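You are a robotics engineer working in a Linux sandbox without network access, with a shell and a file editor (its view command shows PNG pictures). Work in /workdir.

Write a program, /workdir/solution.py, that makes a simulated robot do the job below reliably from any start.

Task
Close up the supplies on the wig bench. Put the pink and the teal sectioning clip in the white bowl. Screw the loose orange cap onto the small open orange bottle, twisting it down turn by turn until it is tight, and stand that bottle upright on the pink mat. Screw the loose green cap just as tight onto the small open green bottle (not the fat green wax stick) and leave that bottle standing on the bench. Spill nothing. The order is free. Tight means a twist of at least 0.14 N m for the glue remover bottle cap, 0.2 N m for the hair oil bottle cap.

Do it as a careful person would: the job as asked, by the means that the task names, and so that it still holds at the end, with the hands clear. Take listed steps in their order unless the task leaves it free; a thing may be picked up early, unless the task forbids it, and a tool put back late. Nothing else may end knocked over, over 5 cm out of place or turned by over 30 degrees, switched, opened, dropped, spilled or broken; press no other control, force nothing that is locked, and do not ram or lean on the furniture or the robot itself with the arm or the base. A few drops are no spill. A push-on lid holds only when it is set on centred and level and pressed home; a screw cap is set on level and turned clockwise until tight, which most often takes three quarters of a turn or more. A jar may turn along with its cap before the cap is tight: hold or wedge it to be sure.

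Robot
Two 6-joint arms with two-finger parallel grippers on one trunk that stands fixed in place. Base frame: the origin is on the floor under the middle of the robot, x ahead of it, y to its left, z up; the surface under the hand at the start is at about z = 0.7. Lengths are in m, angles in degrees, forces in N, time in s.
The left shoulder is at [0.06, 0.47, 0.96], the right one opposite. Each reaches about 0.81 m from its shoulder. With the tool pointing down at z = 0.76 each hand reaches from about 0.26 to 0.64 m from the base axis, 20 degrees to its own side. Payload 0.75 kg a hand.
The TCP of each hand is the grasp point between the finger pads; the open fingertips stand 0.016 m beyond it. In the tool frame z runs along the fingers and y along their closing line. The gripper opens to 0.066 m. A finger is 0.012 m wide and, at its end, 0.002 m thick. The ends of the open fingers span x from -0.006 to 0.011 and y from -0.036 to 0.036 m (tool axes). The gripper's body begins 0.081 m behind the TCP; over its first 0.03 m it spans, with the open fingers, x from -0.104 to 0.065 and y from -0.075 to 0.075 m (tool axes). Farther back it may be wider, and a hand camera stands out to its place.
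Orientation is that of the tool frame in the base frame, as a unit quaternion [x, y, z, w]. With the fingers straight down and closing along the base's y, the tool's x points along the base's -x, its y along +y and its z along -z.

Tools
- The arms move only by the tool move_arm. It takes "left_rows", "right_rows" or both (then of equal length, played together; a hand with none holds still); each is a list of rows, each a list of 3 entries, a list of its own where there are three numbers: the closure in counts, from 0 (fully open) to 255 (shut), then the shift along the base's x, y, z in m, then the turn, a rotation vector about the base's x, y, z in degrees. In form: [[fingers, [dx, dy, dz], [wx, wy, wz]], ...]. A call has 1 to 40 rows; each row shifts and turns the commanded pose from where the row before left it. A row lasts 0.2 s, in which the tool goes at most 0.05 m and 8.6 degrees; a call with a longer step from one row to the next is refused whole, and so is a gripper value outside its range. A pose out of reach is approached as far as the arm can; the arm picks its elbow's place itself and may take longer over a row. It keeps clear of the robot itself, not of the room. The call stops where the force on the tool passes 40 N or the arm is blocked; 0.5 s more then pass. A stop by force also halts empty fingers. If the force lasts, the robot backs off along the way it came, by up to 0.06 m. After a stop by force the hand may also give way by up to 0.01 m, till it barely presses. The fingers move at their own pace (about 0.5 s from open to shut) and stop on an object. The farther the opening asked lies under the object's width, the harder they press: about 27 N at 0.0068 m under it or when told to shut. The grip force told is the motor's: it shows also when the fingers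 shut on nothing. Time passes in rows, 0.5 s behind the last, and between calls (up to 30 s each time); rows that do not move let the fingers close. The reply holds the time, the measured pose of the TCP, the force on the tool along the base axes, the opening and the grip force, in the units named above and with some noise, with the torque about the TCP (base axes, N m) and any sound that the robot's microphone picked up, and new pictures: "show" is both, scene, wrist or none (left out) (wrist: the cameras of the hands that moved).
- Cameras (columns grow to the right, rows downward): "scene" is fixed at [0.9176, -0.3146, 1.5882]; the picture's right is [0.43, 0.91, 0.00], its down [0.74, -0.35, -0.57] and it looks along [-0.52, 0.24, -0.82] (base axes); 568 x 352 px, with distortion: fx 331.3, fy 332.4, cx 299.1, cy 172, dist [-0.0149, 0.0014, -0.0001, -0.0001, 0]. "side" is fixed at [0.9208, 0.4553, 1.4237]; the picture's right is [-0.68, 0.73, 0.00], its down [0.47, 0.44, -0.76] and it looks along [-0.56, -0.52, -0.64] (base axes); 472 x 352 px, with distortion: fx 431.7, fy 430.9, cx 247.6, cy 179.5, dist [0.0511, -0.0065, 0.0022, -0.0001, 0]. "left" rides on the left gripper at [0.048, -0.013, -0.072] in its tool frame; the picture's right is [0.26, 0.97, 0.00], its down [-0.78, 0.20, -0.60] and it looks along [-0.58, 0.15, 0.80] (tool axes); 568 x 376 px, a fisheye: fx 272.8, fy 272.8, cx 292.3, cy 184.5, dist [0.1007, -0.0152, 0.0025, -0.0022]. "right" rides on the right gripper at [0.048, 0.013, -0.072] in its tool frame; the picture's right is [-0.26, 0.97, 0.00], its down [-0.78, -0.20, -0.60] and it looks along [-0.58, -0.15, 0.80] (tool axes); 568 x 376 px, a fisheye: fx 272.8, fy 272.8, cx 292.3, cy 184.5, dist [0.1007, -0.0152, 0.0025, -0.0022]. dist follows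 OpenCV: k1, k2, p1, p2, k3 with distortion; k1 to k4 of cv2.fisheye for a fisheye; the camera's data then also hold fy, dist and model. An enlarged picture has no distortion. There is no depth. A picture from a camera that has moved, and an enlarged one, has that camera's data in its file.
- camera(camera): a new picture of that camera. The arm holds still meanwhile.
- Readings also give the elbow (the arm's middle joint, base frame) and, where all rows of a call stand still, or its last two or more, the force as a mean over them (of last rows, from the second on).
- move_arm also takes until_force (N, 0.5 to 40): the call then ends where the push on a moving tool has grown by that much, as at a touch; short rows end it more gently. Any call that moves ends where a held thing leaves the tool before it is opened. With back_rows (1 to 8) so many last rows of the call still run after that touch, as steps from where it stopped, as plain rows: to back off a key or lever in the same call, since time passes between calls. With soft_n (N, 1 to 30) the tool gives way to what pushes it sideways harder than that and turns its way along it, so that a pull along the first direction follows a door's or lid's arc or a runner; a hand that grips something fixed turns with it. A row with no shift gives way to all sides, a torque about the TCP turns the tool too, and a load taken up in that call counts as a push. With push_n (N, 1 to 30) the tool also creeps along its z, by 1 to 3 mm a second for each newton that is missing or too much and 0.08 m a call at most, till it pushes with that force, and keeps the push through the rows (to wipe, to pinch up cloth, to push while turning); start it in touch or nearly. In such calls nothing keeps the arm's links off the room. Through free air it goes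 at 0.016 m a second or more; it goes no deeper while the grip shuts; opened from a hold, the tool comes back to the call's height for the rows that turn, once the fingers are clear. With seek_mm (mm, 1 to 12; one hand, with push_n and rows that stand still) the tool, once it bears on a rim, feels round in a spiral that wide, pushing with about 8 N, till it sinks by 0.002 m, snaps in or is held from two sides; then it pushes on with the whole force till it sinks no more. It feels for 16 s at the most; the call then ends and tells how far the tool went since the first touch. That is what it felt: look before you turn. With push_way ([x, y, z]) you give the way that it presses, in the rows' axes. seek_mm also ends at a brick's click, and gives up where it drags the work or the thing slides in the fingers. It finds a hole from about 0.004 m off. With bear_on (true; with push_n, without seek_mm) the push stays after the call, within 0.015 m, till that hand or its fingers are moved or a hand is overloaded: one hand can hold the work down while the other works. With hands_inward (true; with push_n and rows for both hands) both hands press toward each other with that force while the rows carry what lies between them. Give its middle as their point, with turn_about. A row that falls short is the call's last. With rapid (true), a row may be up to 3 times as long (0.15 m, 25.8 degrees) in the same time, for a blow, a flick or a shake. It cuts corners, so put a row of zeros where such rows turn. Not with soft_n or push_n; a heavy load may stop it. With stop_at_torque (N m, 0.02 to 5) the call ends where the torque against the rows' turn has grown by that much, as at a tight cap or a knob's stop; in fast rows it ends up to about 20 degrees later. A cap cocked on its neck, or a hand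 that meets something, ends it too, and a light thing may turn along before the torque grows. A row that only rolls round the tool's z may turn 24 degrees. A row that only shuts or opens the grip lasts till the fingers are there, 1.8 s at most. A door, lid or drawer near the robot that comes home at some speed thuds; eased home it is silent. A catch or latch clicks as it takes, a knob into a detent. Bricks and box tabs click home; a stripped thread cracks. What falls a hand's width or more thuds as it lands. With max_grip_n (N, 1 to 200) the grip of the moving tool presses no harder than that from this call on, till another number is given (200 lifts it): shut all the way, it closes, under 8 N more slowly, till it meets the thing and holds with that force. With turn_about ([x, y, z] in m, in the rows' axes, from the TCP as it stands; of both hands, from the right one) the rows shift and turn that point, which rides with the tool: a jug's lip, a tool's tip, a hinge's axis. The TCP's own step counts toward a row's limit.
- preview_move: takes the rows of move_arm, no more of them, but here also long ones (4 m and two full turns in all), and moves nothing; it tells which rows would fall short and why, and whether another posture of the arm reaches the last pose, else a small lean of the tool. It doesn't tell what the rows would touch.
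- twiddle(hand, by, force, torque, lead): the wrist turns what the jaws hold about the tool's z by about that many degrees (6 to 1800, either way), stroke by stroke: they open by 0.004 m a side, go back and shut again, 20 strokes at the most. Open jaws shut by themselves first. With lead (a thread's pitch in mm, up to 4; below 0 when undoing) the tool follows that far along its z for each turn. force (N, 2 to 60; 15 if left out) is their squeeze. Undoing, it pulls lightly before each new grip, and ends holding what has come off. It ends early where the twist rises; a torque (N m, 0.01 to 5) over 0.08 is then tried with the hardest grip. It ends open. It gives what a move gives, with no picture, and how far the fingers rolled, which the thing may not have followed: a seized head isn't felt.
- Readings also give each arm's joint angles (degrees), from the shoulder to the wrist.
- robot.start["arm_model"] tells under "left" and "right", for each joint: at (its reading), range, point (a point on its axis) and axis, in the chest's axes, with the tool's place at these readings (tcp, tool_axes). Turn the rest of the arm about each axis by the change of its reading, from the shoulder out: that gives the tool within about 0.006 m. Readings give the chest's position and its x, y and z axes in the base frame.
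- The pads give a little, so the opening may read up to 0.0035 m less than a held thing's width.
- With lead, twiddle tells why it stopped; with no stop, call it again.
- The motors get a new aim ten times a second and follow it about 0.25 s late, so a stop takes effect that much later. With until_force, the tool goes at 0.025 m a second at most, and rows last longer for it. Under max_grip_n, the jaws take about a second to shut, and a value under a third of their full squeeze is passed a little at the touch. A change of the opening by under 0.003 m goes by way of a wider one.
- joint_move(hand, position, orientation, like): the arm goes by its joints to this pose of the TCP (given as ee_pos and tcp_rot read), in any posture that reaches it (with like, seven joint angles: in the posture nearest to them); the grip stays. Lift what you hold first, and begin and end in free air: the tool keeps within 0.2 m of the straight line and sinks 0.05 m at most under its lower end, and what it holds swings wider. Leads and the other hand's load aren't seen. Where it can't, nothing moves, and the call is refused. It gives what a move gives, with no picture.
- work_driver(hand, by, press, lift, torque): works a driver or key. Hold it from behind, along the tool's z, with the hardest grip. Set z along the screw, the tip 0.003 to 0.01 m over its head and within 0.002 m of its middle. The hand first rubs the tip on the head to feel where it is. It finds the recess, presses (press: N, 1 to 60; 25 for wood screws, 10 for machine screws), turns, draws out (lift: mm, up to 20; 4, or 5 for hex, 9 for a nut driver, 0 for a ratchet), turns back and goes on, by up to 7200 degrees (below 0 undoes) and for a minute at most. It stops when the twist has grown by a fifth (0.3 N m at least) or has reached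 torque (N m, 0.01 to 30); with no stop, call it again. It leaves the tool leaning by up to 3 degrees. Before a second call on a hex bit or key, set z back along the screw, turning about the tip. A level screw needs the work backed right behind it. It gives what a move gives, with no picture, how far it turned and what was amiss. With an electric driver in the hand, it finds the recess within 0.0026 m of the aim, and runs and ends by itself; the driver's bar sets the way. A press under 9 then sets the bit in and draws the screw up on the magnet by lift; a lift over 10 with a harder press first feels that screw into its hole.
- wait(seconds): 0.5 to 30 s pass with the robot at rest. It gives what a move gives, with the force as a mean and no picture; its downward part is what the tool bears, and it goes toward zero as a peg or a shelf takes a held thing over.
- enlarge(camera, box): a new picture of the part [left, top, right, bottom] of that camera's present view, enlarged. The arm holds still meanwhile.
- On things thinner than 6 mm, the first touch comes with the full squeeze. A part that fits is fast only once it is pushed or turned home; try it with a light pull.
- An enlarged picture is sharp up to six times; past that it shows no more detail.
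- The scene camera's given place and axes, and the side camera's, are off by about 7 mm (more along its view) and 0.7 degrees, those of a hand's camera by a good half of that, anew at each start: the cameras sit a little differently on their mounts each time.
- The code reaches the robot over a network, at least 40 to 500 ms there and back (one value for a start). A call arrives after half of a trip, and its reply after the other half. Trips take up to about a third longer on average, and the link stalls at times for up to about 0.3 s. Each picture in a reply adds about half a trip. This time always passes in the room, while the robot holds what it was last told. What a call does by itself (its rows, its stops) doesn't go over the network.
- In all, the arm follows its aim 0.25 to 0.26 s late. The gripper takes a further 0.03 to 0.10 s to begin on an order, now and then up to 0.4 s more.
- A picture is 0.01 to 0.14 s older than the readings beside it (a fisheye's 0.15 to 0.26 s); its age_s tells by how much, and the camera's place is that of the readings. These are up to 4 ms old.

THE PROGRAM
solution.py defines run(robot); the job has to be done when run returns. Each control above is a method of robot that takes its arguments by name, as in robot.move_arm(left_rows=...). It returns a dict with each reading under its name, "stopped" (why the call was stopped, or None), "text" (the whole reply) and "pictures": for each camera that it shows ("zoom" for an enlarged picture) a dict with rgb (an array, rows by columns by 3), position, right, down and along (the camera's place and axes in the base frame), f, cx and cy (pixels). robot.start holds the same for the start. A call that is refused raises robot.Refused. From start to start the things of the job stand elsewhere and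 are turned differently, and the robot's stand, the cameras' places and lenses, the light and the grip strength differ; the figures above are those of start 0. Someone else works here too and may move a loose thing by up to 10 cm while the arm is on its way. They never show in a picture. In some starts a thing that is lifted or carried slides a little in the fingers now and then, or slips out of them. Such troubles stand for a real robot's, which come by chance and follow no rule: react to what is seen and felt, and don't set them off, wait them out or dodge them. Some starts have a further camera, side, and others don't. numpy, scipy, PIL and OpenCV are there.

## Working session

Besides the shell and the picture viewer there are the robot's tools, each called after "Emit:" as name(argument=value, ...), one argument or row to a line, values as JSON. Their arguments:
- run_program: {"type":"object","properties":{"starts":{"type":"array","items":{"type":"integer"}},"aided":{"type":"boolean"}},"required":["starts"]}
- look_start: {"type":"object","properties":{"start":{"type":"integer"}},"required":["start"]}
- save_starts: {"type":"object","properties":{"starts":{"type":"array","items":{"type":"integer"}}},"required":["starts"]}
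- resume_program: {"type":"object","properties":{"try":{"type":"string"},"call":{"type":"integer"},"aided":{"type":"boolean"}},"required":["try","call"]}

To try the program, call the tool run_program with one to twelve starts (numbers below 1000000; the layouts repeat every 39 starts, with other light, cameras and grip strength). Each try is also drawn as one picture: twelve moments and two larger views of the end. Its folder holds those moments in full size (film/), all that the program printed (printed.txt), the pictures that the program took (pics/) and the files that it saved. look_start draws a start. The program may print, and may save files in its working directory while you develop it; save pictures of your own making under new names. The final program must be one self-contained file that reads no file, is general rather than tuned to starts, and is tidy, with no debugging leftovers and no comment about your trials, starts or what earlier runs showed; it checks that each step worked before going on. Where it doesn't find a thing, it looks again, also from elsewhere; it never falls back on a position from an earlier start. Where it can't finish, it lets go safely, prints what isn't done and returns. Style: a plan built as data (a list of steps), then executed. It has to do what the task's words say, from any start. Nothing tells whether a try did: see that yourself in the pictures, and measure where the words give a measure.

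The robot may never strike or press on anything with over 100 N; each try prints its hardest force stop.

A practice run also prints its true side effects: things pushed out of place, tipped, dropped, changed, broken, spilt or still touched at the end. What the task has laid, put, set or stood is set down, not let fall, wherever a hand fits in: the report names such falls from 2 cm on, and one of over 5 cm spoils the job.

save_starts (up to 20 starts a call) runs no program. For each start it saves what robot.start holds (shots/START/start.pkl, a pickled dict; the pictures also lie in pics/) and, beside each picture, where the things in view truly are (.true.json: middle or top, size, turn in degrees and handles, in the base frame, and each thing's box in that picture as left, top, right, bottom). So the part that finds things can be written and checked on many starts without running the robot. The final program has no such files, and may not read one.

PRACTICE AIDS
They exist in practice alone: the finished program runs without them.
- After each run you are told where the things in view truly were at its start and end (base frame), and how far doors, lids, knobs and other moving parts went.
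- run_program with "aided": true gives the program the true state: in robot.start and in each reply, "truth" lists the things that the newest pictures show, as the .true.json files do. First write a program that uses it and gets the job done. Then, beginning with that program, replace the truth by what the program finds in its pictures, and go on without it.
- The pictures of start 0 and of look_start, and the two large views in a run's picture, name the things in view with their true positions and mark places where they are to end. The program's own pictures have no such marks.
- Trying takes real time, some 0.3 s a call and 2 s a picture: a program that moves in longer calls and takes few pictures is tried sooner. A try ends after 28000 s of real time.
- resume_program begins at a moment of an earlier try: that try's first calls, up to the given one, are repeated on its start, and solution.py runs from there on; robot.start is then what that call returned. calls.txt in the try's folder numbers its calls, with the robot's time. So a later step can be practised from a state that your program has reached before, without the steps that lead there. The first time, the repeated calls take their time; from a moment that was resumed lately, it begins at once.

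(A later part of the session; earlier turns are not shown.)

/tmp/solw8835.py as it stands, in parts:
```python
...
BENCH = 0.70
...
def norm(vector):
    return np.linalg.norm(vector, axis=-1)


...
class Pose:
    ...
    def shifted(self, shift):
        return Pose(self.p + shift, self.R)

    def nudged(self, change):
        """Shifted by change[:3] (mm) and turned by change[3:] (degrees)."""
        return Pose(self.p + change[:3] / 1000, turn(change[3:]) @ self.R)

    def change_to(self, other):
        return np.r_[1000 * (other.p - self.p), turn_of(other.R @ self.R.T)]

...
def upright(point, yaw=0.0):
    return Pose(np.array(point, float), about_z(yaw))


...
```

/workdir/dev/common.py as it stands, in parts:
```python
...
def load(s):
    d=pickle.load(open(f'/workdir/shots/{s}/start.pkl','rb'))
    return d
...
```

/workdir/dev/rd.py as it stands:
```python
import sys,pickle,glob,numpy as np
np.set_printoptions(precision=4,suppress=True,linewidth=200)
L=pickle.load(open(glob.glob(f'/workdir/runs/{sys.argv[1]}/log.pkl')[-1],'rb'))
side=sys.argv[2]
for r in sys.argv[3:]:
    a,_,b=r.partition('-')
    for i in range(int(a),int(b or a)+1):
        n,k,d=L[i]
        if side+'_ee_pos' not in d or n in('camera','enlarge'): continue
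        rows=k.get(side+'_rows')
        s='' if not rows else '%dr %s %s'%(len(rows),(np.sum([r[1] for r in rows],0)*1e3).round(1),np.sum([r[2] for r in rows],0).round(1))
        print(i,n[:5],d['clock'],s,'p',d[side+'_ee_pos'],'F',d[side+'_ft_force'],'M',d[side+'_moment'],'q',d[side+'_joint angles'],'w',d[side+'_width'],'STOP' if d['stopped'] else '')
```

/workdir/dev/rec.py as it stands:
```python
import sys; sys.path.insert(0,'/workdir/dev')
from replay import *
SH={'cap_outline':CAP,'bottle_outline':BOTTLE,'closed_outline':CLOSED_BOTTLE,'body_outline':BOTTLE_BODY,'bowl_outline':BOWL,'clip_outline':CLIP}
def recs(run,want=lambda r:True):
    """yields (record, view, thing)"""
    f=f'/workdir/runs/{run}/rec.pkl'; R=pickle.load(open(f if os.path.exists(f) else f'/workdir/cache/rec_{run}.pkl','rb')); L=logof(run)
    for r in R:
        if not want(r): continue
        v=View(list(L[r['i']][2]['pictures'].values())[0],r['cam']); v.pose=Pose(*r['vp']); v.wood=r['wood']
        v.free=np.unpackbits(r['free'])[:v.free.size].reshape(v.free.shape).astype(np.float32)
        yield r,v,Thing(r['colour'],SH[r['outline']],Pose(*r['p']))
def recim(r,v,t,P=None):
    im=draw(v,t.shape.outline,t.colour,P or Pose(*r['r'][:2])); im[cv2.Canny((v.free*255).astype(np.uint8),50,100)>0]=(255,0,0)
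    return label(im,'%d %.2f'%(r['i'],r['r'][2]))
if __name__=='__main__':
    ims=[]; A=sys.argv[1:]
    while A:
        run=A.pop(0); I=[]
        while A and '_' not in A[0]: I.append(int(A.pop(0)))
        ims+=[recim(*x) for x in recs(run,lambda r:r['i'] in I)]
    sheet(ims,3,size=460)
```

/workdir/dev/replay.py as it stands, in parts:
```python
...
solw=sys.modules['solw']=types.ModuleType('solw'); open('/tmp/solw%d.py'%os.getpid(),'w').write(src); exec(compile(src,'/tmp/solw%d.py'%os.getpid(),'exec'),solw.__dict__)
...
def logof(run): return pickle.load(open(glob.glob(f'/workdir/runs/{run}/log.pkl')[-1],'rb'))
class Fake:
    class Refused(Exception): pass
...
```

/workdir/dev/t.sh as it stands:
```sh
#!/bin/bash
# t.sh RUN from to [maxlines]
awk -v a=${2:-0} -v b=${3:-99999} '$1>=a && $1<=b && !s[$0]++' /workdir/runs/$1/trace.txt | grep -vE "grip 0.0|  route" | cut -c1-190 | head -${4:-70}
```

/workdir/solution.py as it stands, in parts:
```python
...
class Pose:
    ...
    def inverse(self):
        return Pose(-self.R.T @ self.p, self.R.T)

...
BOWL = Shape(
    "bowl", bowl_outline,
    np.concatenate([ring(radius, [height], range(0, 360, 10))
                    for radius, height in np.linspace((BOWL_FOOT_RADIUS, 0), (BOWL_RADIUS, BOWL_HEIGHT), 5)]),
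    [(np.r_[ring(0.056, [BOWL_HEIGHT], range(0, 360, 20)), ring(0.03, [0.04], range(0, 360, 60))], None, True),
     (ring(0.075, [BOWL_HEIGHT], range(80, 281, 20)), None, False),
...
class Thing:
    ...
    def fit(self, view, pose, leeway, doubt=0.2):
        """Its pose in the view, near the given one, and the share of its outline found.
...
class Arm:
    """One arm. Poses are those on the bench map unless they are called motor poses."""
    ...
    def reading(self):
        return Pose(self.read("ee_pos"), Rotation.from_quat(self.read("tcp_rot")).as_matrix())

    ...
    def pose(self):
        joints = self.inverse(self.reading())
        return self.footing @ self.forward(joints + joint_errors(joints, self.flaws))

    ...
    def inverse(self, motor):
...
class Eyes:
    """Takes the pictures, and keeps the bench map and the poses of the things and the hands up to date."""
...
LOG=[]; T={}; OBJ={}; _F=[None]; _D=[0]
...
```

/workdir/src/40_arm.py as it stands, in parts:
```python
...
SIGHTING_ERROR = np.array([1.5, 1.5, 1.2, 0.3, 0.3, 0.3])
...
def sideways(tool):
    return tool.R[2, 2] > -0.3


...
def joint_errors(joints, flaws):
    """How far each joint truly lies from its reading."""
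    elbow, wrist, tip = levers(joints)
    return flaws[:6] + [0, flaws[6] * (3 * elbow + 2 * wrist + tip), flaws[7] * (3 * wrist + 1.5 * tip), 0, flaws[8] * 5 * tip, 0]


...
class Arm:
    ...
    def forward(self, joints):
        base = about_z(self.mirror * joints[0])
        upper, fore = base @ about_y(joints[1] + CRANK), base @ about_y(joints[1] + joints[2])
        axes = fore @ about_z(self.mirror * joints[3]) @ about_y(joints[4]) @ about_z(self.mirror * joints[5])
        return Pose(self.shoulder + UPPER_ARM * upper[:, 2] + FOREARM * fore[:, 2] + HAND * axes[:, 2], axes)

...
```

View /workdir/runs/033_start175/film.png

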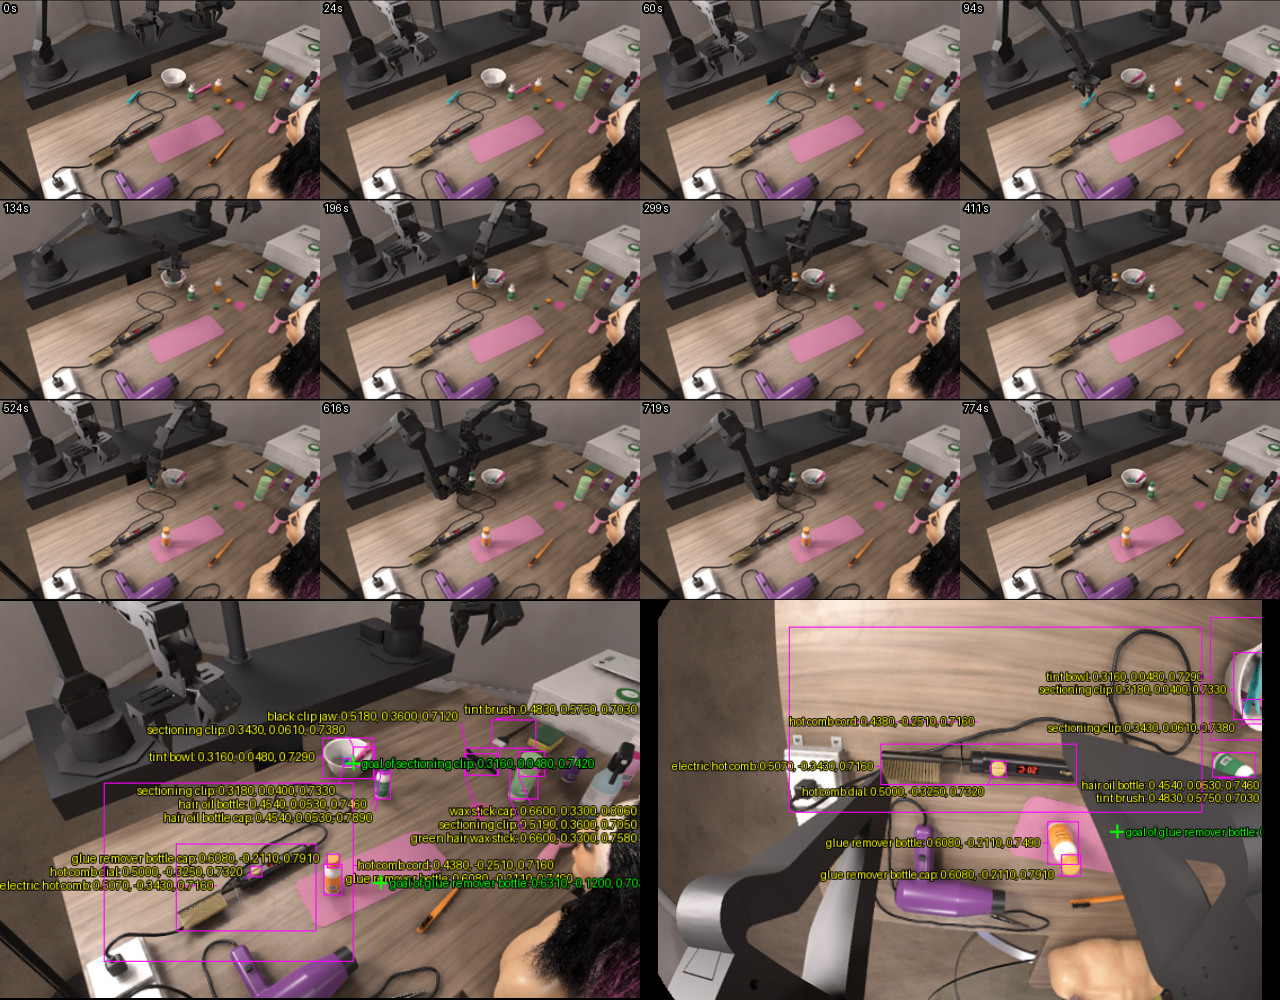

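```bash
cd /workdir && dev/t.sh 033_start175 20 135 90 | cut -c1-170 | grep -vE "grip|both"; python dev/rd.py 033_start175 right 372-385 | cut -c1-200
```

```text
23   > look_round
24    view scene -> _  
25    view left -> _ 0.43 [-14.5  12.    1.5  -0.1  -1.5   1.2] > [ 0.6  3.   0.1 -0.1  0.2  0. ]  
26    view right -> _ 0.60 [-3.5 -9.6  2.4  0.1 -0.6  0.1] > [-0.3 -3.3  0.4 -0.  -0.2  0.1]  
27    fit (0.2781 0.0543 0.7000 y0 t0) [6] 0.05 -> [(0.2790 0.0493 0.7021 y0 t1) 0.663] left white bowl  
28    fit (0.4719 0.1961 0.7000 y0 t0) [6] 0.05 -> [(0.4700 0.1972 0.6995 y0 t1) 0.975] scene orange bottle  
29    fit (0.4281 0.0547 0.7000 y0 t0) [6] 0.05 -> [(0.4275 0.0548 0.6991 y0 t1) 0.915] scene green bottle  
30    fit (0.5590 0.1871 0.7000 y0 t0) [6] 0.05 -> [(0.5590 0.1870 0.6997 y0 t0) 1] scene orange cap  
31    fit (0.5499 0.1062 0.7000 y0 t0) [6] 0.05 -> [(0.5499 0.1062 0.6995 y0 t0) 1] scene green cap  
32    fit (0.2551 -0.1821 0.7000 y121 t0) [6] 0.05 -> [(0.2532 -0.1775 0.7018 y120 t0) 0.923] right teal clip  
33    fit (0.4178 0.1440 0.7000 y-94 t0) [6] 0.05 -> [(0.4149 0.1455 0.7003 y-93 t0) 0.808] scene pink clip  
33  > untangle pink clip
36   view left -> _ 0.61 [-8.4  1.6 -8.4  0.1  0.5 -0.6] > [-2.2  1.3 -2.  -0.   0.2 -0.4]  
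37   fit (0.4149 0.1455 0.7000 y-93 t0) [6] -> [(0.4191 0.1465 0.7008 y-92 t0) 0.885] left pink clip  
38   cord_in -> []  
38  > bring pink clip [96] white bowl
38   transfer pink clip [96] [left right] [] -> [left (0.4191 0.1465 0.7000 y-92 t0) (-0.0090 -0.0021 0.0213 y0 l0)]  
38   > take left pink clip (-0.0090 -0.0021 0.0213 y0 l0)
41    view left -> _ 0.62 [-1.5  1.1 -2.2 -0.   0.1 -0.4] > [-1.6  1.  -1.8 -0.1  0.1 -0.4]  
42    fit (0.4191 0.1465 0.7000 y-92 t0) [6] -> [(0.4180 0.1470 0.7008 y-92 t0) 0.875] left pink clip  
45    settle (0.4089 0.1562 0.7555 y-92 l0) 0.003 -> None left e[-1.  -1.2  0.2] 0.1 
46    fit (0.4180 0.1470 0.7000 y-92 t0) [6] -> [(0.4185 0.1465 0.7049 y-92 t0) 0.977] left pink clip  
48    settle (0.4167 0.1555 0.7262 y-92 l0) -> None left e[0.8 0.3 0.5] 0.1 
49    fit (0.4185 0.1465 0.7000 y-92 t0) [6] -> [(0.4191 0.1466 0.7035 y-91 t0) 0.973] left pink clip  
50   > put left [96] white bowl
50    > carry left [96] []
56    fit (0.2790 0.0493 0.7000 y0 t0) [6] -> [(0.2810 0.0581 0.7032 y0 t0) 0.945] left white bowl  
58    settle (0.2923 0.0673 0.7687 y-111 l-29) 0.002 0.04 -> None left e[-0.1 -0.   0.6] 0.3 
60    lower left (0.2955 0.0697 0.7360 y-105 t29) -> None at (0.2953 0.0713 0.7361 y-105 t30) F[-1.5 -2.3 11.1]  
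61    fit (0.2810 0.0581 0.7000 y0 t0) [6] -> [(0.2792 0.0600 0.7045 y0 t0) 1] left white bowl  
61    still_there left white bowl -> True  
68   view left -> _ 0.53 [ 0.8 -5.1 -0.9 -0.4  0.3 -0.7] > [-0.3 -2.3 -0.4 -0.2  0.1 -0.4]  
68   shows_inside pink clip -> True  
68  > untangle teal clip
73   view right -> _ 0.67 [-5.4 -7.  -0.3  1.5  0.2 -0.4] > [-3.9 -3.1 -0.7  1.2  0.2 -0.3]  
74   fit (0.2532 -0.1775 0.7000 y120 t0) [6] -> [(0.2579 -0.1848 0.7022 y120 t0) 0.979] right teal clip  
75   cord_in -> <136>  
75   drawing teal clip <136> -> [right (-0.0090 0.0000 0.0185 y0 l0) (-0.0303 0.0175 0.0000 y0 t0)]  
75   > take right teal clip (-0.0090 0.0000 0.0185 y0 l0)
78    view right -> _ 0.65 [-3.3 -3.4 -0.8  1.3  0.3 -0.2] > [-3.3 -3.  -0.8  1.3  0.3 -0.2]  
79    fit (0.2579 -0.1848 0.7000 y120 t0) [6] -> [(0.2575 -0.1848 0.7022 y120 t0) 0.986] right teal clip  
82    settle (0.2620 -0.1926 0.7535 y120 l0) 0.003 -> None right e[0.9 1.6 0.8] 0.2 
83    fit (0.2575 -0.1848 0.7000 y120 t0) [6] -> [(0.2587 -0.1818 0.7065 y120 t0) 0.981] right teal clip  
85    settle (0.2633 -0.1896 0.7250 y120 l0) -> None right e[-0.2  1.4  0.2] 0.3 
86    fit (0.2587 -0.1818 0.7000 y120 t0) [6] -> [(0.2590 -0.1809 0.7069 y120 t0) 0.981] right teal clip  
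88   > let_stand right
97   view right -> _ 0.63 [-3.9 -3.7 -0.8  1.3  0.3 -0.4] > [-3.9 -3.6 -0.8  1.3  0.3 -0.3]  
98   fit (0.2605 -0.2137 0.7000 y120 t0) [6] -> [(0.2634 -0.2137 0.7021 y120 t0) 0.984] right teal clip  
99   cord_in -> <93>  
99  > bring teal clip [19] white bowl
99   transfer teal clip [19] [left right] [pink clip] -> [right (0.2634 -0.2137 0.7000 y120 t0) (-0.0175 0.0000 0.0174 y-180 l-15)]  
99   > take right teal clip (-0.0175 0.0000 0.0174 y-180 l-15)
102    view right -> _ 0.80 [-1.7 -1.3 -0.5 -0.3  1.  -0.3] > [-0.5 -0.5 -0.1 -0.1  0.5 -0.1]  
103    fit (0.2634 -0.2137 0.7000 y120 t0) [6] -> [(0.2605 -0.2100 0.7028 y120 t0) 0.885] right teal clip  
106    settle (0.2739 -0.2330 0.7512 y-60 l-15) 0.003 -> None right e[2.  0.6 0. ] 0.4 
107    fit (0.2605 -0.2100 0.7000 y120 t0) [6] -> [(0.2609 -0.2088 0.7068 y120 t0) 1] right teal clip  
109    settle (0.2697 -0.2239 0.7242 y-60 l-15) -> None right e[0.4 0.7 0.7] 0.4 
110    fit (0.2609 -0.2088 0.7000 y120 t0) [6] -> [(0.2606 -0.2086 0.7070 y121 t0) 1] right teal clip  
111   > put right [19] white bowl
111    > carry right [19] [pink clip]
114     uncreep right 1.0 mm elbow 51
117    fit (0.2810 0.0581 0.7000 y0 t0) [6] -> [(0.2764 0.0525 0.7023 y0 t0) 0.532] right white bowl  
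119    settle (0.2895 0.0321 0.7681 y-30 l14) 0.002 0.04 -> None right e[ 0.3 -0.1  0.4] 0.3 
121    lower right (0.2839 0.0354 0.7360 y150 t29) -> None at (0.2847 0.0376 0.7399 y150 t29) F[-2.4 -4.8  9.3]  
122    fit (0.2764 0.0525 0.7000 y0 t0) [6] -> [(0.2764 0.0525 0.7000 y0 t0) 0] right white bowl  
122    still_there right white bowl -> False  
125    fit (0.2764 0.0525 0.7000 y0 t0) [6] -> [(0.2798 0.0522 0.7004 y0 t0) 0.395] right white bowl  
127    settle (0.2929 0.0319 0.7681 y-30 l14) 0.002 0.04 -> None right e[ 0.2 -0.  -0. ] 0.5 
129    lower right (0.2873 0.0352 0.7360 y150 t29) -> None at (0.2896 0.0378 0.7405 y150 t29) F[ 3.   5.5 10.4]  
372 move_ 411.6  p [0.2852, -0.0602, 0.7611] F [0.5, -1.5, 2.9] M [0.0, -0.03, -0.05] q [41.6, 54.3, 0.0, 117.6, -53.9, -76.9, 10.0] w 0.032 
373 move_ 412.8 3r [-1.9  0.2 -8.5] [-0.7  0.9  0.1] p [0.2855, -0.0588, 0.7608] F [-4.7, -7.4, 14.0] M [0.34, 0.08, 0.02] q [41.6, 54.4, 0.0, 117.3, -54.0, -76.8, 10.8] w 0.032 
374 move_ 413.8 1r [0. 0. 0.] [0. 0. 0.] p [0.2823, -0.0598, 0.755] F [-4.1, -4.7, 10.4] M [0.11, 0.06, -0.07] q [41.8, 55.1, 0.0, 117.2, -54.2, -76.7, 10.8] w 0.06 
375 move_ 414.8 1r [0. 0. 0.] [0. 0. 0.] p [0.2817, -0.0595, 0.7536] F [-1.8, -3.1, 4.6] M [0.39, 0.05, 0.15] q [42.0, 55.2, 0.0, 117.2, -54.1, -76.3, 10.8] w 0.066 
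376 move_ 416.4 5r [  6.2 -31.6  24. ] [ 1.3 -1.7  0.1] p [0.2839, -0.0918, 0.7646] F [4.5, 5.9, -14.8] M [-0.45, 0.0, -0.11] q [37.0, 52.7, 0.0, 122.1, -58.7, -78.3, 8.5] w 0.066 
377 move_ 418.0 5r [-5.1 -3.6 93.6] [-0.9  1.   0.1] p [0.2822, -0.0931, 0.861] F [6.4, 5.7, -14.1] M [0.44, 0.02, 0.0] q [36.8, 32.9, 0.0, 130.1, -62.1, -72.4, 19.6] w 0.066 
378 move_ 418.8 1r [-0.7  1.6 -3.9] [-0.   0.   0.5] p [0.2821, -0.0931, 0.861] F [4.4, 0.5, -6.2] M [0.41, 0.06, 0.16] q [36.8, 32.9, 0.0, 130.1, -62.1, -72.3, 19.6] w 0.066 
379 joint 422.8  p [0.3973, -0.3583, 1.0109] F [-0.5, 0.2, -8.4] M [0.04, -0.38, -0.04] q [18.4, 5.5, 0.0, 93.1, -0.2, 89.9, 3.2] w 0.066 
380 move_ 423.6 1r [ 0.1  0.8 -7.5] [-0.3  1.  -0.1] p [0.3971, -0.3588, 1.0112] F [1.2, 0.3, 0.8] M [-0.04, 0.23, 0.05] q [18.4, 5.5, 0.0, 93.0, -0.2, 90.0, 3.2] w 0.066 
```

```bash
cd /workdir && python dev/rec.py 033_start175 117 122 125 && cp view/a.png view/b.png && cat dev/replay.py | head -60
```

```text
import sys,glob,pickle,types,os
os.environ['OMP_NUM_THREADS']='1'
src=''.join(open(f).read() for f in sorted(glob.glob('/workdir/src/*.py')))+open('/workdir/dev/wrap.py').read()
if 'SRC' in os.environ: src=open(os.environ['SRC']).read()
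solw=sys.modules['solw']=types.ModuleType('solw'); open('/tmp/solw%d.py'%os.getpid(),'w').write(src); exec(compile(src,'/tmp/solw%d.py'%os.getpid(),'exec'),solw.__dict__)
from solw import *
class End(BaseException): pass
def logof(run): return pickle.load(open(glob.glob(f'/workdir/runs/{run}/log.pkl')[-1],'rb'))
class Fake:
    class Refused(Exception): pass
    def __init__(s,log,upto): s.log=log; s.i=0; s.start=log[0][2]; s.upto=upto
    def __getattr__(s,name):
        def f(**k):
            s.i+=1
            if s.i>=len(s.log) or s.i>s.upto: raise End
            n,kk,d=s.log[s.i]
            if n!=name or kk.get('camera')!=k.get('camera'): print('diverged at',s.i,n,name); raise End
            return d
        return f
KEEP=[1]
def replay(run,upto=10**9,keep=1):
    OBJ['keep']=keep
    try: solw.run(Fake(logof(run),upto),'/tmp/trace.txt')
    except End: pass
    return OBJ
def sheet(ims,n=3,name='a',size=None):
    if size: ims=[cv2.resize(i,None,fx=size/max(i.shape[:2]),fy=size/max(i.shape[:2]),interpolation=cv2.INTER_AREA) for i in ims]
    H=max(i.shape[0] for i in ims);W=max(i.shape[1] for i in ims)
    ims=[np.pad(i,((0,H-i.shape[0]),(0,W-i.shape[1]),(0,0))) for i in ims]
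    while len(ims)%n: ims.append(ims[0]*0)
    cv2.imwrite(f'/workdir/view/{name}.png',np.vstack([np.hstack(ims[i:i+n]) for i in range(0,len(ims),n)])[:,:,::-1])
def label(im,t): im=im.copy(); cv2.putText(im,str(t),(5,22),0,.7,(255,255,0),2); return im
def draw(v,outline,colour,pose,im=None,col=(0,0,255)):
    im=v.rgb.copy() if im is None else im
    for pts,*_ in outline(colour,pose.inverse()(v.pose.p)):
        for u in v.project(pose(pts)): cv2.circle(im,tuple(np.round(u).astype(int)),1,col,-1)
    return im
def mapim(e):
    b=e.bench; im=np.zeros(b.heights.shape+(3,),np.uint8); im[b.top>0]=70; im[b.bare()>.026]=(0,120,0); im[b.covered()]=(200,200,0); im[b.mat()>0]=(255,100,200)
    for p in b.tall_points():
        c=np.round(b.cells(p)).astype(int); im[c[1],c[0]]=(min(255,80+(p[2]-.7)*1400),0,0)
    im=cv2.resize(im,None,fx=2,fy=2,interpolation=0)
    for t in e.known(): cv2.polylines(im,[cv2.convexHull((b.cells(t.points())*2+1).astype(np.int32))],True,{'white':(255,255,255),'orange':(255,150,0),'green':(0,255,0),'teal':(0,255,255),'pink':(255,0,255)}[t.colour])
    return im[:,20:480]
FITS={}
_fit=Thing.fit
def _f(s,v,p,*a,**k): r=_fit(s,v,p,*a,**k); FITS[(len(LOG)-1)*KEEP[0]]=(v,copy.copy(s),p,r); return r
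Thing.fit=_f
def fitim(i):
    if i not in FITS:
        v=VIEWS[i]; im=v.rgb.copy()
    else: v,t,p,(P,s)=FITS[i]; im=draw(v,t.shape.outline,t.colour,P)
    im[cv2.Canny((v.free*255).astype(np.uint8),50,100)>0]=(255,0,0)
    return label(im,'%d %.2f'%(i,s) if i in FITS else i)
if __name__=='__main__':
    I=list(map(int,sys.argv[2:])); O=replay(sys.argv[1],max(map(abs,I)))
    sheet([fitim(i) if i>0 else mapim(O['Eyes']) for i in I],3,size=460)
def loadW(name):
    W=pickle.load(open(f'/workdir/cache/W{name}.pkl','rb'))
    for t in W.things: t.shape={s.outline.__name__:s for s in (CAP,BOTTLE,CLOSED_BOTTLE,BOWL,CLIP)}[t.shape.outline.__name__]
```

View /workdir/view/a.png

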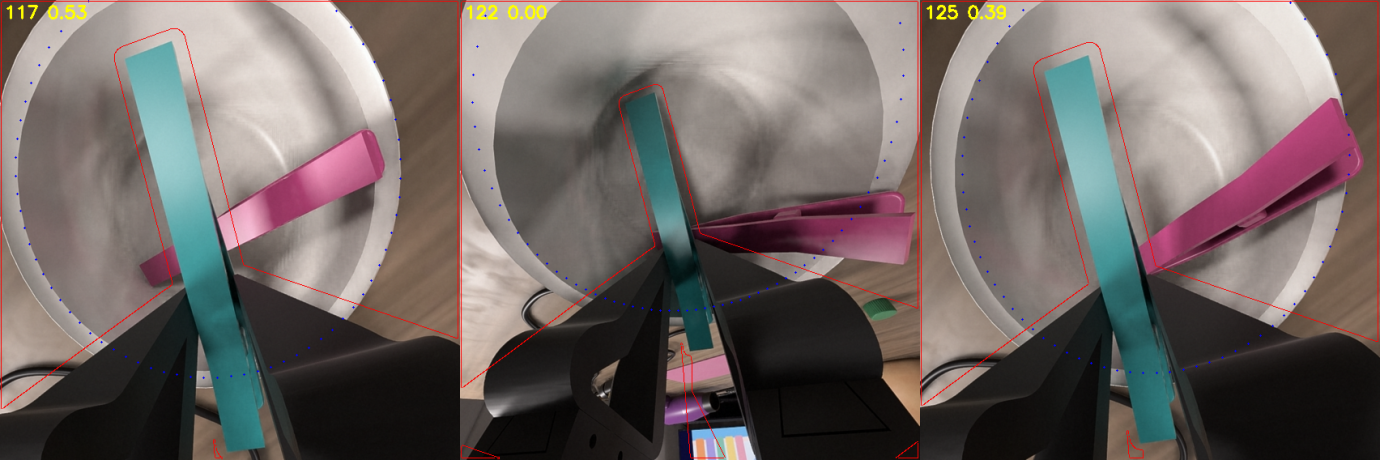

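```bash
cd /workdir && nproc && cat > dev/sight.py <<'E'
import sys,os
run=sys.argv[1]; os.environ['SRC']=f'/workdir/runs/{run}/solution.py'
sys.path.insert(0,'/workdir/dev')
from replay import *
import replay as rp
EV=[]
fa=Arm.found_at
def f(s,p): EV.append(('see',len(LOG)-1,s.side,s.inverse(s.reading()),p.p,p.R)); fa(s,p)
Arm.found_at=f
me=Eyes.locate
def m(s,v,t,l):
    r=me(s,v,t,l)
    if v.camera in s.arms and t.pose.p[2]<.701 and not s.arms[v.camera].held or t.shape is BOWL:
        a=s.arms[v.camera]; P,sup=t.fit(v,r,(6,6,8,.5,.5,0))
        if sup>.75: EV.append(('z',len(LOG)-1,a.side,a.inverse(a.reading()),a.pose().inverse()(P.p),t.shape.name,str(t)))
    return r
Eyes.locate=m
class F2(Fake):
    def __getattr__(s,name):
        g=Fake.__getattr__(s,name)
        def h(**k):
            if name=='joint_move' and s.i+1<len(s.log) and s.i in REF: REF.remove(s.i); raise s.Refused('x')
            return g(**k)
        return h
REF=[int(l.split()[0]) for l in open(f'/workdir/runs/{run}/trace.txt') if 'joint_move was refused' in l]
try: solw.run(F2(logof(run),10**9),'/tmp/trace%s.txt'%run)
except End: pass
pickle.dump(EV,open(f'/workdir/cache/sight_{run}.pkl','wb')); print(run,len(LOG),len(EV))
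E
ls runs | grep -E "^03[23]" | timeout 570 xargs -P $(nproc) -n1 python dev/sight.py
```

```text
2Traceback (most recent call last):
  File "/workdir/dev/sight.py", line 25, in <module>
    REF=[int(l.split()[0]) for l in open(f'/workdir/runs/{run}/trace.txt') if 'joint_move was refused' in l]
                                    ~~~~^^^^^^^^^^^^^^^^^^^^^^^^^^^^^^^^^^
FileNotFoundError: [Errno 2] No such file or directory: '/workdir/runs/<function run at 0x7f04d3c1ee80>/trace.txt'
Traceback (most recent call last):
  File "/workdir/dev/sight.py", line 25, in <module>
    REF=[int(l.split()[0]) for l in open(f'/workdir/runs/{run}/trace.txt') if 'joint_move was refused' in l]
                                    ~~~~^^^^^^^^^^^^^^^^^^^^^^^^^^^^^^^^^^
FileNotFoundError: [Errno 2] No such file or directory: '/workdir/runs/<function run at 0x7f878ea26e80>/trace.txt'
Traceback (most recent call last):
  File "/workdir/dev/sight.py", line 25, in <module>
    REF=[int(l.split()[0]) for l in open(f'/workdir/runs/{run}/trace.txt') if 'joint_move was refused' in l]
                                    ~~~~^^^^^^^^^^^^^^^^^^^^^^^^^^^^^^^^^^
FileNotFoundError: [Errno 2] No such file or directory: '/workdir/runs/<function run at 0x7f49ad612e80>/trace.txt'
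Traceback (most recent call last):
  File "/workdir/dev/sight.py", line 25, in <module>
    REF=[int(l.split()[0]) for l in open(f'/workdir/runs/{run}/trace.txt') if 'joint_move was refused' in l]
                                    ~~~~^^^^^^^^^^^^^^^^^^^^^^^^^^^^^^^^^^
FileNotFoundError: [Errno 2] No such file or directory: '/workdir/runs/<function run at 0x7f78d1542e80>/trace.txt'
Traceback (most recent call last):
  File "/workdir/dev/sight.py", line 25, in <module>
    REF=[int(l.split()[0]) for l in open(f'/workdir/runs/{run}/trace.txt') if 'joint_move was refused' in l]
                                    ~~~~^^^^^^^^^^^^^^^^^^^^^^^^^^^^^^^^^^
FileNotFoundError: [Errno 2] No such file or directory: '/workdir/runs/<function run at 0x7f20d5982e80>/trace.txt'
Traceback (most recent call last):
  File "/workdir/dev/sight.py", line 25, in <module>
    REF=[int(l.split()[0]) for l in open(f'/workdir/runs/{run}/trace.txt') if 'joint_move was refused' in l]
                                    ~~~~^^^^^^^^^^^^^^^^^^^^^^^^^^^^^^^^^^
FileNotFoundError: [Errno 2] No such file or directory: '/workdir/runs/<function run at 0x7ff33591ee80>/trace.txt'
Traceback (most recent call last):
  File "/workdir/dev/sight.py", line 25, in <module>
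    REF=[int(l.split()[0]) for l in open(f'/workdir/runs/{run}/trace.txt') if 'joint_move was refused' in l]
                                    ~~~~^^^^^^^^^^^^^^^^^^^^^^^^^^^^^^^^^^
FileNotFoundError: [Errno 2] No such file or directory: '/workdir/runs/<function run at 0x7f2edce1ee80>/trace.txt'
Traceback (most recent call last):
  File "/workdir/dev/sight.py", line 25, in <module>
    REF=[int(l.split()[0]) for l in open(f'/workdir/runs/{run}/trace.txt') if 'joint_move was refused' in l]
                                    ~~~~^^^^^^^^^^^^^^^^^^^^^^^^^^^^^^^^^^
FileNotFoundError: [Errno 2] No such file or directory: '/workdir/runs/<function run at 0x7fbf70f26e80>/trace.txt'
Traceback (most recent call last):
  File "/workdir/dev/sight.py", line 25, in <module>
    REF=[int(l.split()[0]) for l in open(f'/workdir/runs/{run}/trace.txt') if 'joint_move was refused' in l]
                                    ~~~~^^^^^^^^^^^^^^^^^^^^^^^^^^^^^^^^^^
FileNotFoundError: [Errno 2] No such file or directory: '/workdir/runs/<function run at 0x7f680a5a6e80>/trace.txt'
Traceback (most recent call last):
  File "/workdir/dev/sight.py", line 25, in <module>
    REF=[int(l.split()[0]) for l in open(f'/workdir/runs/{run}/trace.txt') if 'joint_move was refused' in l]
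                                    ~~~~^^^^^^^^^^^^^^^^^^^^^^^^^^^^^^^^^^
FileNotFoundError: [Errno 2] No such file or directory: '/workdir/runs/<function run at 0x7fd1c1ef34c0>/trace.txt'
Traceback (most recent call last):
  File "/workdir/dev/sight.py", line 25, in <module>
    REF=[int(l.split()[0]) for l in open(f'/workdir/runs/{run}/trace.txt') if 'joint_move was refused' in l]
                                    ~~~~^^^^^^^^^^^^^^^^^^^^^^^^^^^^^^^^^^
FileNotFoundError: [Errno 2] No such file or directory: '/workdir/runs/<function run at 0x7f155f65f4c0>/trace.txt'
Traceback (most recent call last):
  File "/workdir/dev/sight.py", line 25, in <module>
    REF=[int(l.split()[0]) for l in open(f'/workdir/runs/{run}/trace.txt') if 'joint_move was refused' in l]
                                    ~~~~^^^^^^^^^^^^^^^^^^^^^^^^^^^^^^^^^^
FileNotFoundError: [Errno 2] No such file or directory: '/workdir/runs/<function run at 0x7fdd36fcf4c0>/trace.txt'
Traceback (most recent call last):
  File "/workdir/dev/sight.py", line 25, in <module>
    REF=[int(l.split()[0]) for l in open(f'/workdir/runs/{run}/trace.txt') if 'joint_move was refused' in l]
                                    ~~~~^^^^^^^^^^^^^^^^^^^^^^^^^^^^^^^^^^
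FileNotFoundError: [Errno 2] No such file or directory: '/workdir/runs/<function run at 0x7fb5ddeab4c0>/trace.txt'
Traceback (most recent call last):
  File "/workdir/dev/sight.py", line 25, in <module>
    REF=[int(l.split()[0]) for l in open(f'/workdir/runs/{run}/trace.txt') if 'joint_move was refused' in l]
                                    ~~~~^^^^^^^^^^^^^^^^^^^^^^^^^^^^^^^^^^
FileNotFoundError: [Errno 2] No such file or directory: '/workdir/runs/<function run at 0x7f6f56e1f4c0>/trace.txt'
Traceback (most recent call last):
  File "/workdir/dev/sight.py", line 25, in <module>
    REF=[int(l.split()[0]) for l in open(f'/workdir/runs/{run}/trace.txt') if 'joint_move was refused' in l]
                                    ~~~~^^^^^^^^^^^^^^^^^^^^^^^^^^^^^^^^^^
FileNotFoundError: [Errno 2] No such file or directory: '/workdir/runs/<function run at 0x7fd405dbf4c0>/trace.txt'
Traceback (most recent call last):
  File "/workdir/dev/sight.py", line 25, in <module>
    REF=[int(l.split()[0]) for l in open(f'/workdir/runs/{run}/trace.txt') if 'joint_move was refused' in l]
                                    ~~~~^^^^^^^^^^^^^^^^^^^^^^^^^^^^^^^^^^
FileNotFoundError: [Errno 2] No such file or directory: '/workdir/runs/<function run at 0x7fe8fc95f4c0>/trace.txt'
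Traceback (most recent call last):
  File "/workdir/dev/sight.py", line 25, in <module>
    REF=[int(l.split()[0]) for l in open(f'/workdir/runs/{run}/trace.txt') if 'joint_move was refused' in l]
                                    ~~~~^^^^^^^^^^^^^^^^^^^^^^^^^^^^^^^^^^
FileNotFoundError: [Errno 2] No such file or directory: '/workdir/runs/<function run at 0x7fc52957b4c0>/trace.txt'
Traceback (most recent call last):
  File "/workdir/dev/sight.py", line 25, in <module>
    REF=[int(l.split()[0]) for l in open(f'/workdir/runs/{run}/trace.txt') if 'joint_move was refused' in l]
                                    ~~~~^^^^^^^^^^^^^^^^^^^^^^^^^^^^^^^^^^
FileNotFoundError: [Errno 2] No such file or directory: '/workdir/runs/<function run at 0x7f4695dbf4c0>/trace.txt'
Traceback (most recent call last):
  File "/workdir/dev/sight.py", line 25, in <module>
    REF=[int(l.split()[0]) for l in open(f'/workdir/runs/{run}/trace.txt') if 'joint_move was refused' in l]
                                    ~~~~^^^^^^^^^^^^^^^^^^^^^^^^^^^^^^^^^^
FileNotFoundError: [Errno 2] No such file or directory: '/workdir/runs/<function run at 0x7efef76034c0>/trace.txt'
```

```bash
cd /workdir && sed -i 's/^EV=\[\]/EV=[]; run=sys.argv[1]/' dev/sight.py && (ls runs | grep -E "^03[23]" | xargs -P 2 -n1 python dev/sight.py 2>&1 | tail -25 | cut -c1-100)
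```

```text
Still running in the background as job /tmp/bash_jobs.1000/1c76addb8e90 (pid 9693).
```

```bash
cd /workdir && cat /tmp/bash_jobs.1000/1c76addb8e90/stdout | tr '\n' ';' ; cat > dev/scale.py <<'E'
import sys,os,pickle,glob
os.environ['OMP_NUM_THREADS']='1'
sys.path.insert(0,'/workdir/dev')
from aims import S,np
from S import *
class Lk: pass
lk=Lk(); lk.readings=pickle.load(open('/workdir/shots/0/start.pkl','rb'))
pivot=upright([0.45,0,BENCH])
def model(arm,j,f):
    P=pivot.nudged(f[9:15])@pivot.inverse()@arm.forward(j+joint_errors(j,f))
    cam=P([0.048,0,-0.072])
    return P.shifted(f[15]/100*(cam-pivot.p))
def tool(arm,j,f):
    P=pivot.nudged(f[9:15])@pivot.inverse()@arm.forward(j+joint_errors(j,f))
    return P.shifted(f[15]/100*(P.p-pivot.p)*[1,1,0])
def ev(run,sizes,joint=False):
    EV=pickle.load(open(run,'rb')); A={s:Arm(lk,s) for s in('left','right')}
    F={s:np.zeros(16) for s in A}; SG={s:[] for s in A}; Z=[];I=[]
    for e in EV:
        s=e[2]; arm=A[s]
        if e[0]=='see':
            P=Pose(e[4],e[5]); m=tool if sideways(P) else model
            if len(SG[s])>1: I.append(P.change_to(m(arm,e[3],F[s])))
            SG[s]=[x for x in SG[s] if norm(x[1].p-P.p)>.04]+[(e[3],P,m)]
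            def misses(f,s): return np.array([p.change_to(m(A[s],j,f))/SIGHTING_ERROR for j,p,m in SG[s]]).reshape(-1,6)
            for soft in(8,3,2):
                if joint:
                    def un(x): return {'left':np.r_[x[:9],x[18:]],'right':np.r_[x[9:18],x[18:]]}
                    def ms(x): u=un(x); return np.r_[misses(u['left'],'left'),misses(u['right'],'right')]
                    x=np.r_[F['left'][:9],F['right']]; sz=np.r_[sizes[:9],sizes]
                    t=1/np.hypot(1,norm(ms(x))/soft)[:,None]
                    F=un(least_squares(lambda x:np.r_[(t*ms(x)).ravel(),x/sz],x,max_nfev=3).x)
                else:
                    t=1/np.hypot(1,norm(misses(F[s],s))/soft)[:,None]
                    F[s]=least_squares(lambda x:np.r_[(t*misses(x,s)).ravel(),x/sizes],F[s],max_nfev=3).x
        else:
            if norm(e[4])<.09: Z.append((e[5],1000*(tool(arm,e[3],F[s])(e[4])[2]-BENCH)))
    return Z,np.array(I),F
if __name__=='__main__':
    base=[1.5,1.5,1.5,3,3,3,.7,.7,.5]
    V={'old':(base+[10,10,3,.2,.2,.7,1e-3],0),'sc':(base+[15,15,3,.2,.2,.7,1.5],0),'sc1':(base+[15,15,1.5,.4,.4,.7,1.5],0),'joint':(base+[15,15,1.5,.4,.4,.7,1.5],1),'wide':(base+[15,15,3,.2,.2,.7,1e-3],0)}
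    for name in sys.argv[1:]:
        sizes,joint=V[name]; ZZ=[];II=[];ms=[];sc=[]
        for run in sorted(glob.glob('/workdir/cache/sight_*.pkl')):
            Z,I,F=ev(run,np.array(sizes),joint); ZZ+=Z; II.append(I); ms.append(np.mean([z for _,z in Z])); sc.append((F['left'][15],F['right'][15]))
        II=np.concatenate(II)
        print(name,'run means',np.array(ms)); print('  scale',np.array(sc).T); print('  innov rms',np.sqrt((II**2).mean(0)).round(2).tolist())
        for k in('clip','cap','bottle','bowl'):
            z=np.array([z for n,z in ZZ if n==k]); print('  ',k,len(z),'mean %.1f sd %.1f'%(z.mean(),z.std()),np.percentile(z,[0,5,95,100]))
E
(timeout 560 python dev/scale.py old sc1 > /tmp/s1.txt &  timeout 560 python dev/scale.py sc joint > /tmp/s2.txt; wait); cat /tmp/s1.txt /tmp/s2.txt
```

```text
Done: stand the orange bottle on the mat.;Done: screw the green cap tight.;Done: leave the green bottle standing near its place.;Twist measured on the orange cap: 0.22 N m.;Twist measured on the green cap: 0.31 N m.;033_start155 654 64;Trying to screw the orange cap tight: joint_move was refused: x.;Done: put the pink clip in the bowl.;Done: put the teal clip in the bowl.;Done: screw the orange cap tight.;Done: stand the orange bottle on the mat.;Done: screw the green cap tight.;Done: leave the green bottle standing near its place.;Twist measured on the orange cap: 0.22 N m.;Twist measured on the green cap: 0.32 N m.;033_start175 709 66;Done: put the pink clip in the bowl.;Done: put the teal clip in the bowl.;Done: screw the orange cap tight.;Done: stand the orange bottle on the mat.;Done: screw the green cap tight.;Done: leave the green bottle standing near its place.;Twist measured on the orange cap: 0.24 N m.;Twist measured on the green cap: 0.30 N m.;033_start179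 596 58;old run means [ 0.5 -0.8  1.   2.9 -1.2  1.8  1.8 -1.2 -2.9 -2.8  1.8  1.  -1.9 -1.5  4.  -0.9  0.3  5.1 -2.8]
  scale [[ 0. -0.  0.  0. -0.  0.  0. -0. -0. -0.  0.  0. -0. -0.  0. -0.  0.  0. -0.]
 [ 0. -0.  0.  0. -0.  0.  0. -0. -0. -0.  0.  0. -0. -0.  0. -0. -0.  0. -0.]]
  innov rms [2.28, 2.19, 2.08, 0.37, 0.67, 0.22]
   clip 99 mean 0.8 sd 3.7 [-11.8  -4.3   7.4   8.4]
   cap 84 mean -1.2 sd 2.4 [-5.3 -4.3  3.3  4.6]
   bottle 164 mean 0.6 sd 2.2 [-4.9 -3.   4.   9.2]
   bowl 8 mean 3.7 sd 3.1 [-0.8 -0.4  8.4  9.8]
sc1 run means [-0.4 -0.2 -0.   0.5 -0.4 -0.3 -0.1  0.1 -0.6 -1.1  0.1  0.5 -1.  -0.6  1.   0.1  0.5  1.2 -1.1]
  scale [[ 0.7 -0.3  0.7  1.6 -0.7  1.3  1.5 -1.1 -1.9 -0.3  1.4  0.2 -0.9 -1.   1.7 -0.6  0.2  1.7 -1.6]
 [ 0.6 -0.8  0.7  0.5 -0.6  0.6  0.7 -0.8 -1.3 -1.6  0.7  0.5 -0.2 -0.3  2.5 -0.7 -0.2  2.1 -1.1]]
  innov rms [1.99, 1.55, 1.65, 0.35, 0.67, 0.18]
   clip 99 mean 0.7 sd 1.9 [-7.3 -1.7  4.1  5. ]
   cap 84 mean -1.7 sd 0.8 [-3.5 -2.9 -0.7  0.5]
   bottle 164 mean 0.3 sd 1.4 [-4.  -2.4  2.3  5.9]
   bowl 8 mean 0.1 sd 1.1 [-1.4 -1.3  1.6  1.6]
sc run means [-0.3 -0.2 -0.1  0.6 -0.3 -0.6 -0.1  0.1 -0.7 -1.2  0.1  0.7 -1.1 -0.5  1.   0.1  0.5  1.2 -1. ]
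  scale [[ 0.7 -0.3  0.6  1.6 -0.7  1.2  1.6 -1.  -1.9 -0.3  1.4  0.3 -0.9 -1.   1.8 -0.6  0.1  1.8 -1.6]
 [ 0.5 -0.7  0.7  0.6 -0.6  0.6  0.7 -0.8 -1.3 -1.6  0.7  0.5 -0.2 -0.3  2.5 -0.7 -0.2  2.1 -1.1]]
  innov rms [2.0, 1.6, 1.67, 0.35, 0.67, 0.19]
   clip 99 mean 0.7 sd 1.8 [-6.9 -1.6  4.   5. ]
   cap 84 mean -1.7 sd 0.9 [-3.4 -3.1 -0.5  0.6]
   bottle 164 mean 0.3 sd 1.4 [-4.2 -2.4  2.2  5.5]
   bowl 8 mean 0.2 sd 1.0 [-1.1 -1.1  1.5  1.7]
joint run means [-0.4 -0.2 -0.6 -0.  -0.4 -1.1 -0.4  0.3 -0.8 -0.7  0.2  0.4 -1.2 -0.2  0.5 -0.3  0.4  0.3 -0.9]
  scale [[ 0.8 -0.4  0.8  1.5 -0.7  1.2  1.4 -0.8 -1.6 -1.3  1.   0.4 -0.5 -0.7  2.1 -0.4  0.1  2.2 -1.2]
 [ 0.8 -0.4  0.8  1.5 -0.7  1.2  1.4 -0.8 -1.6 -1.3  1.   0.4 -0.5 -0.7  2.1 -0.4  0.1  2.2 -1.2]]
  innov rms [2.04, 1.74, 1.68, 0.35, 0.67, 0.19]
   clip 99 mean 0.3 sd 2.2 [-10.   -1.8   3.4   4.3]
   cap 84 mean -1.7 sd 1.1 [-3.5 -3.3  0.3  1. ]
   bottle 164 mean 0.1 sd 1.5 [-3.7 -2.4  2.1  5. ]
   bowl 8 mean -0.8 sd 1.2 [-2.9 -2.7  0.5  0.6]
```

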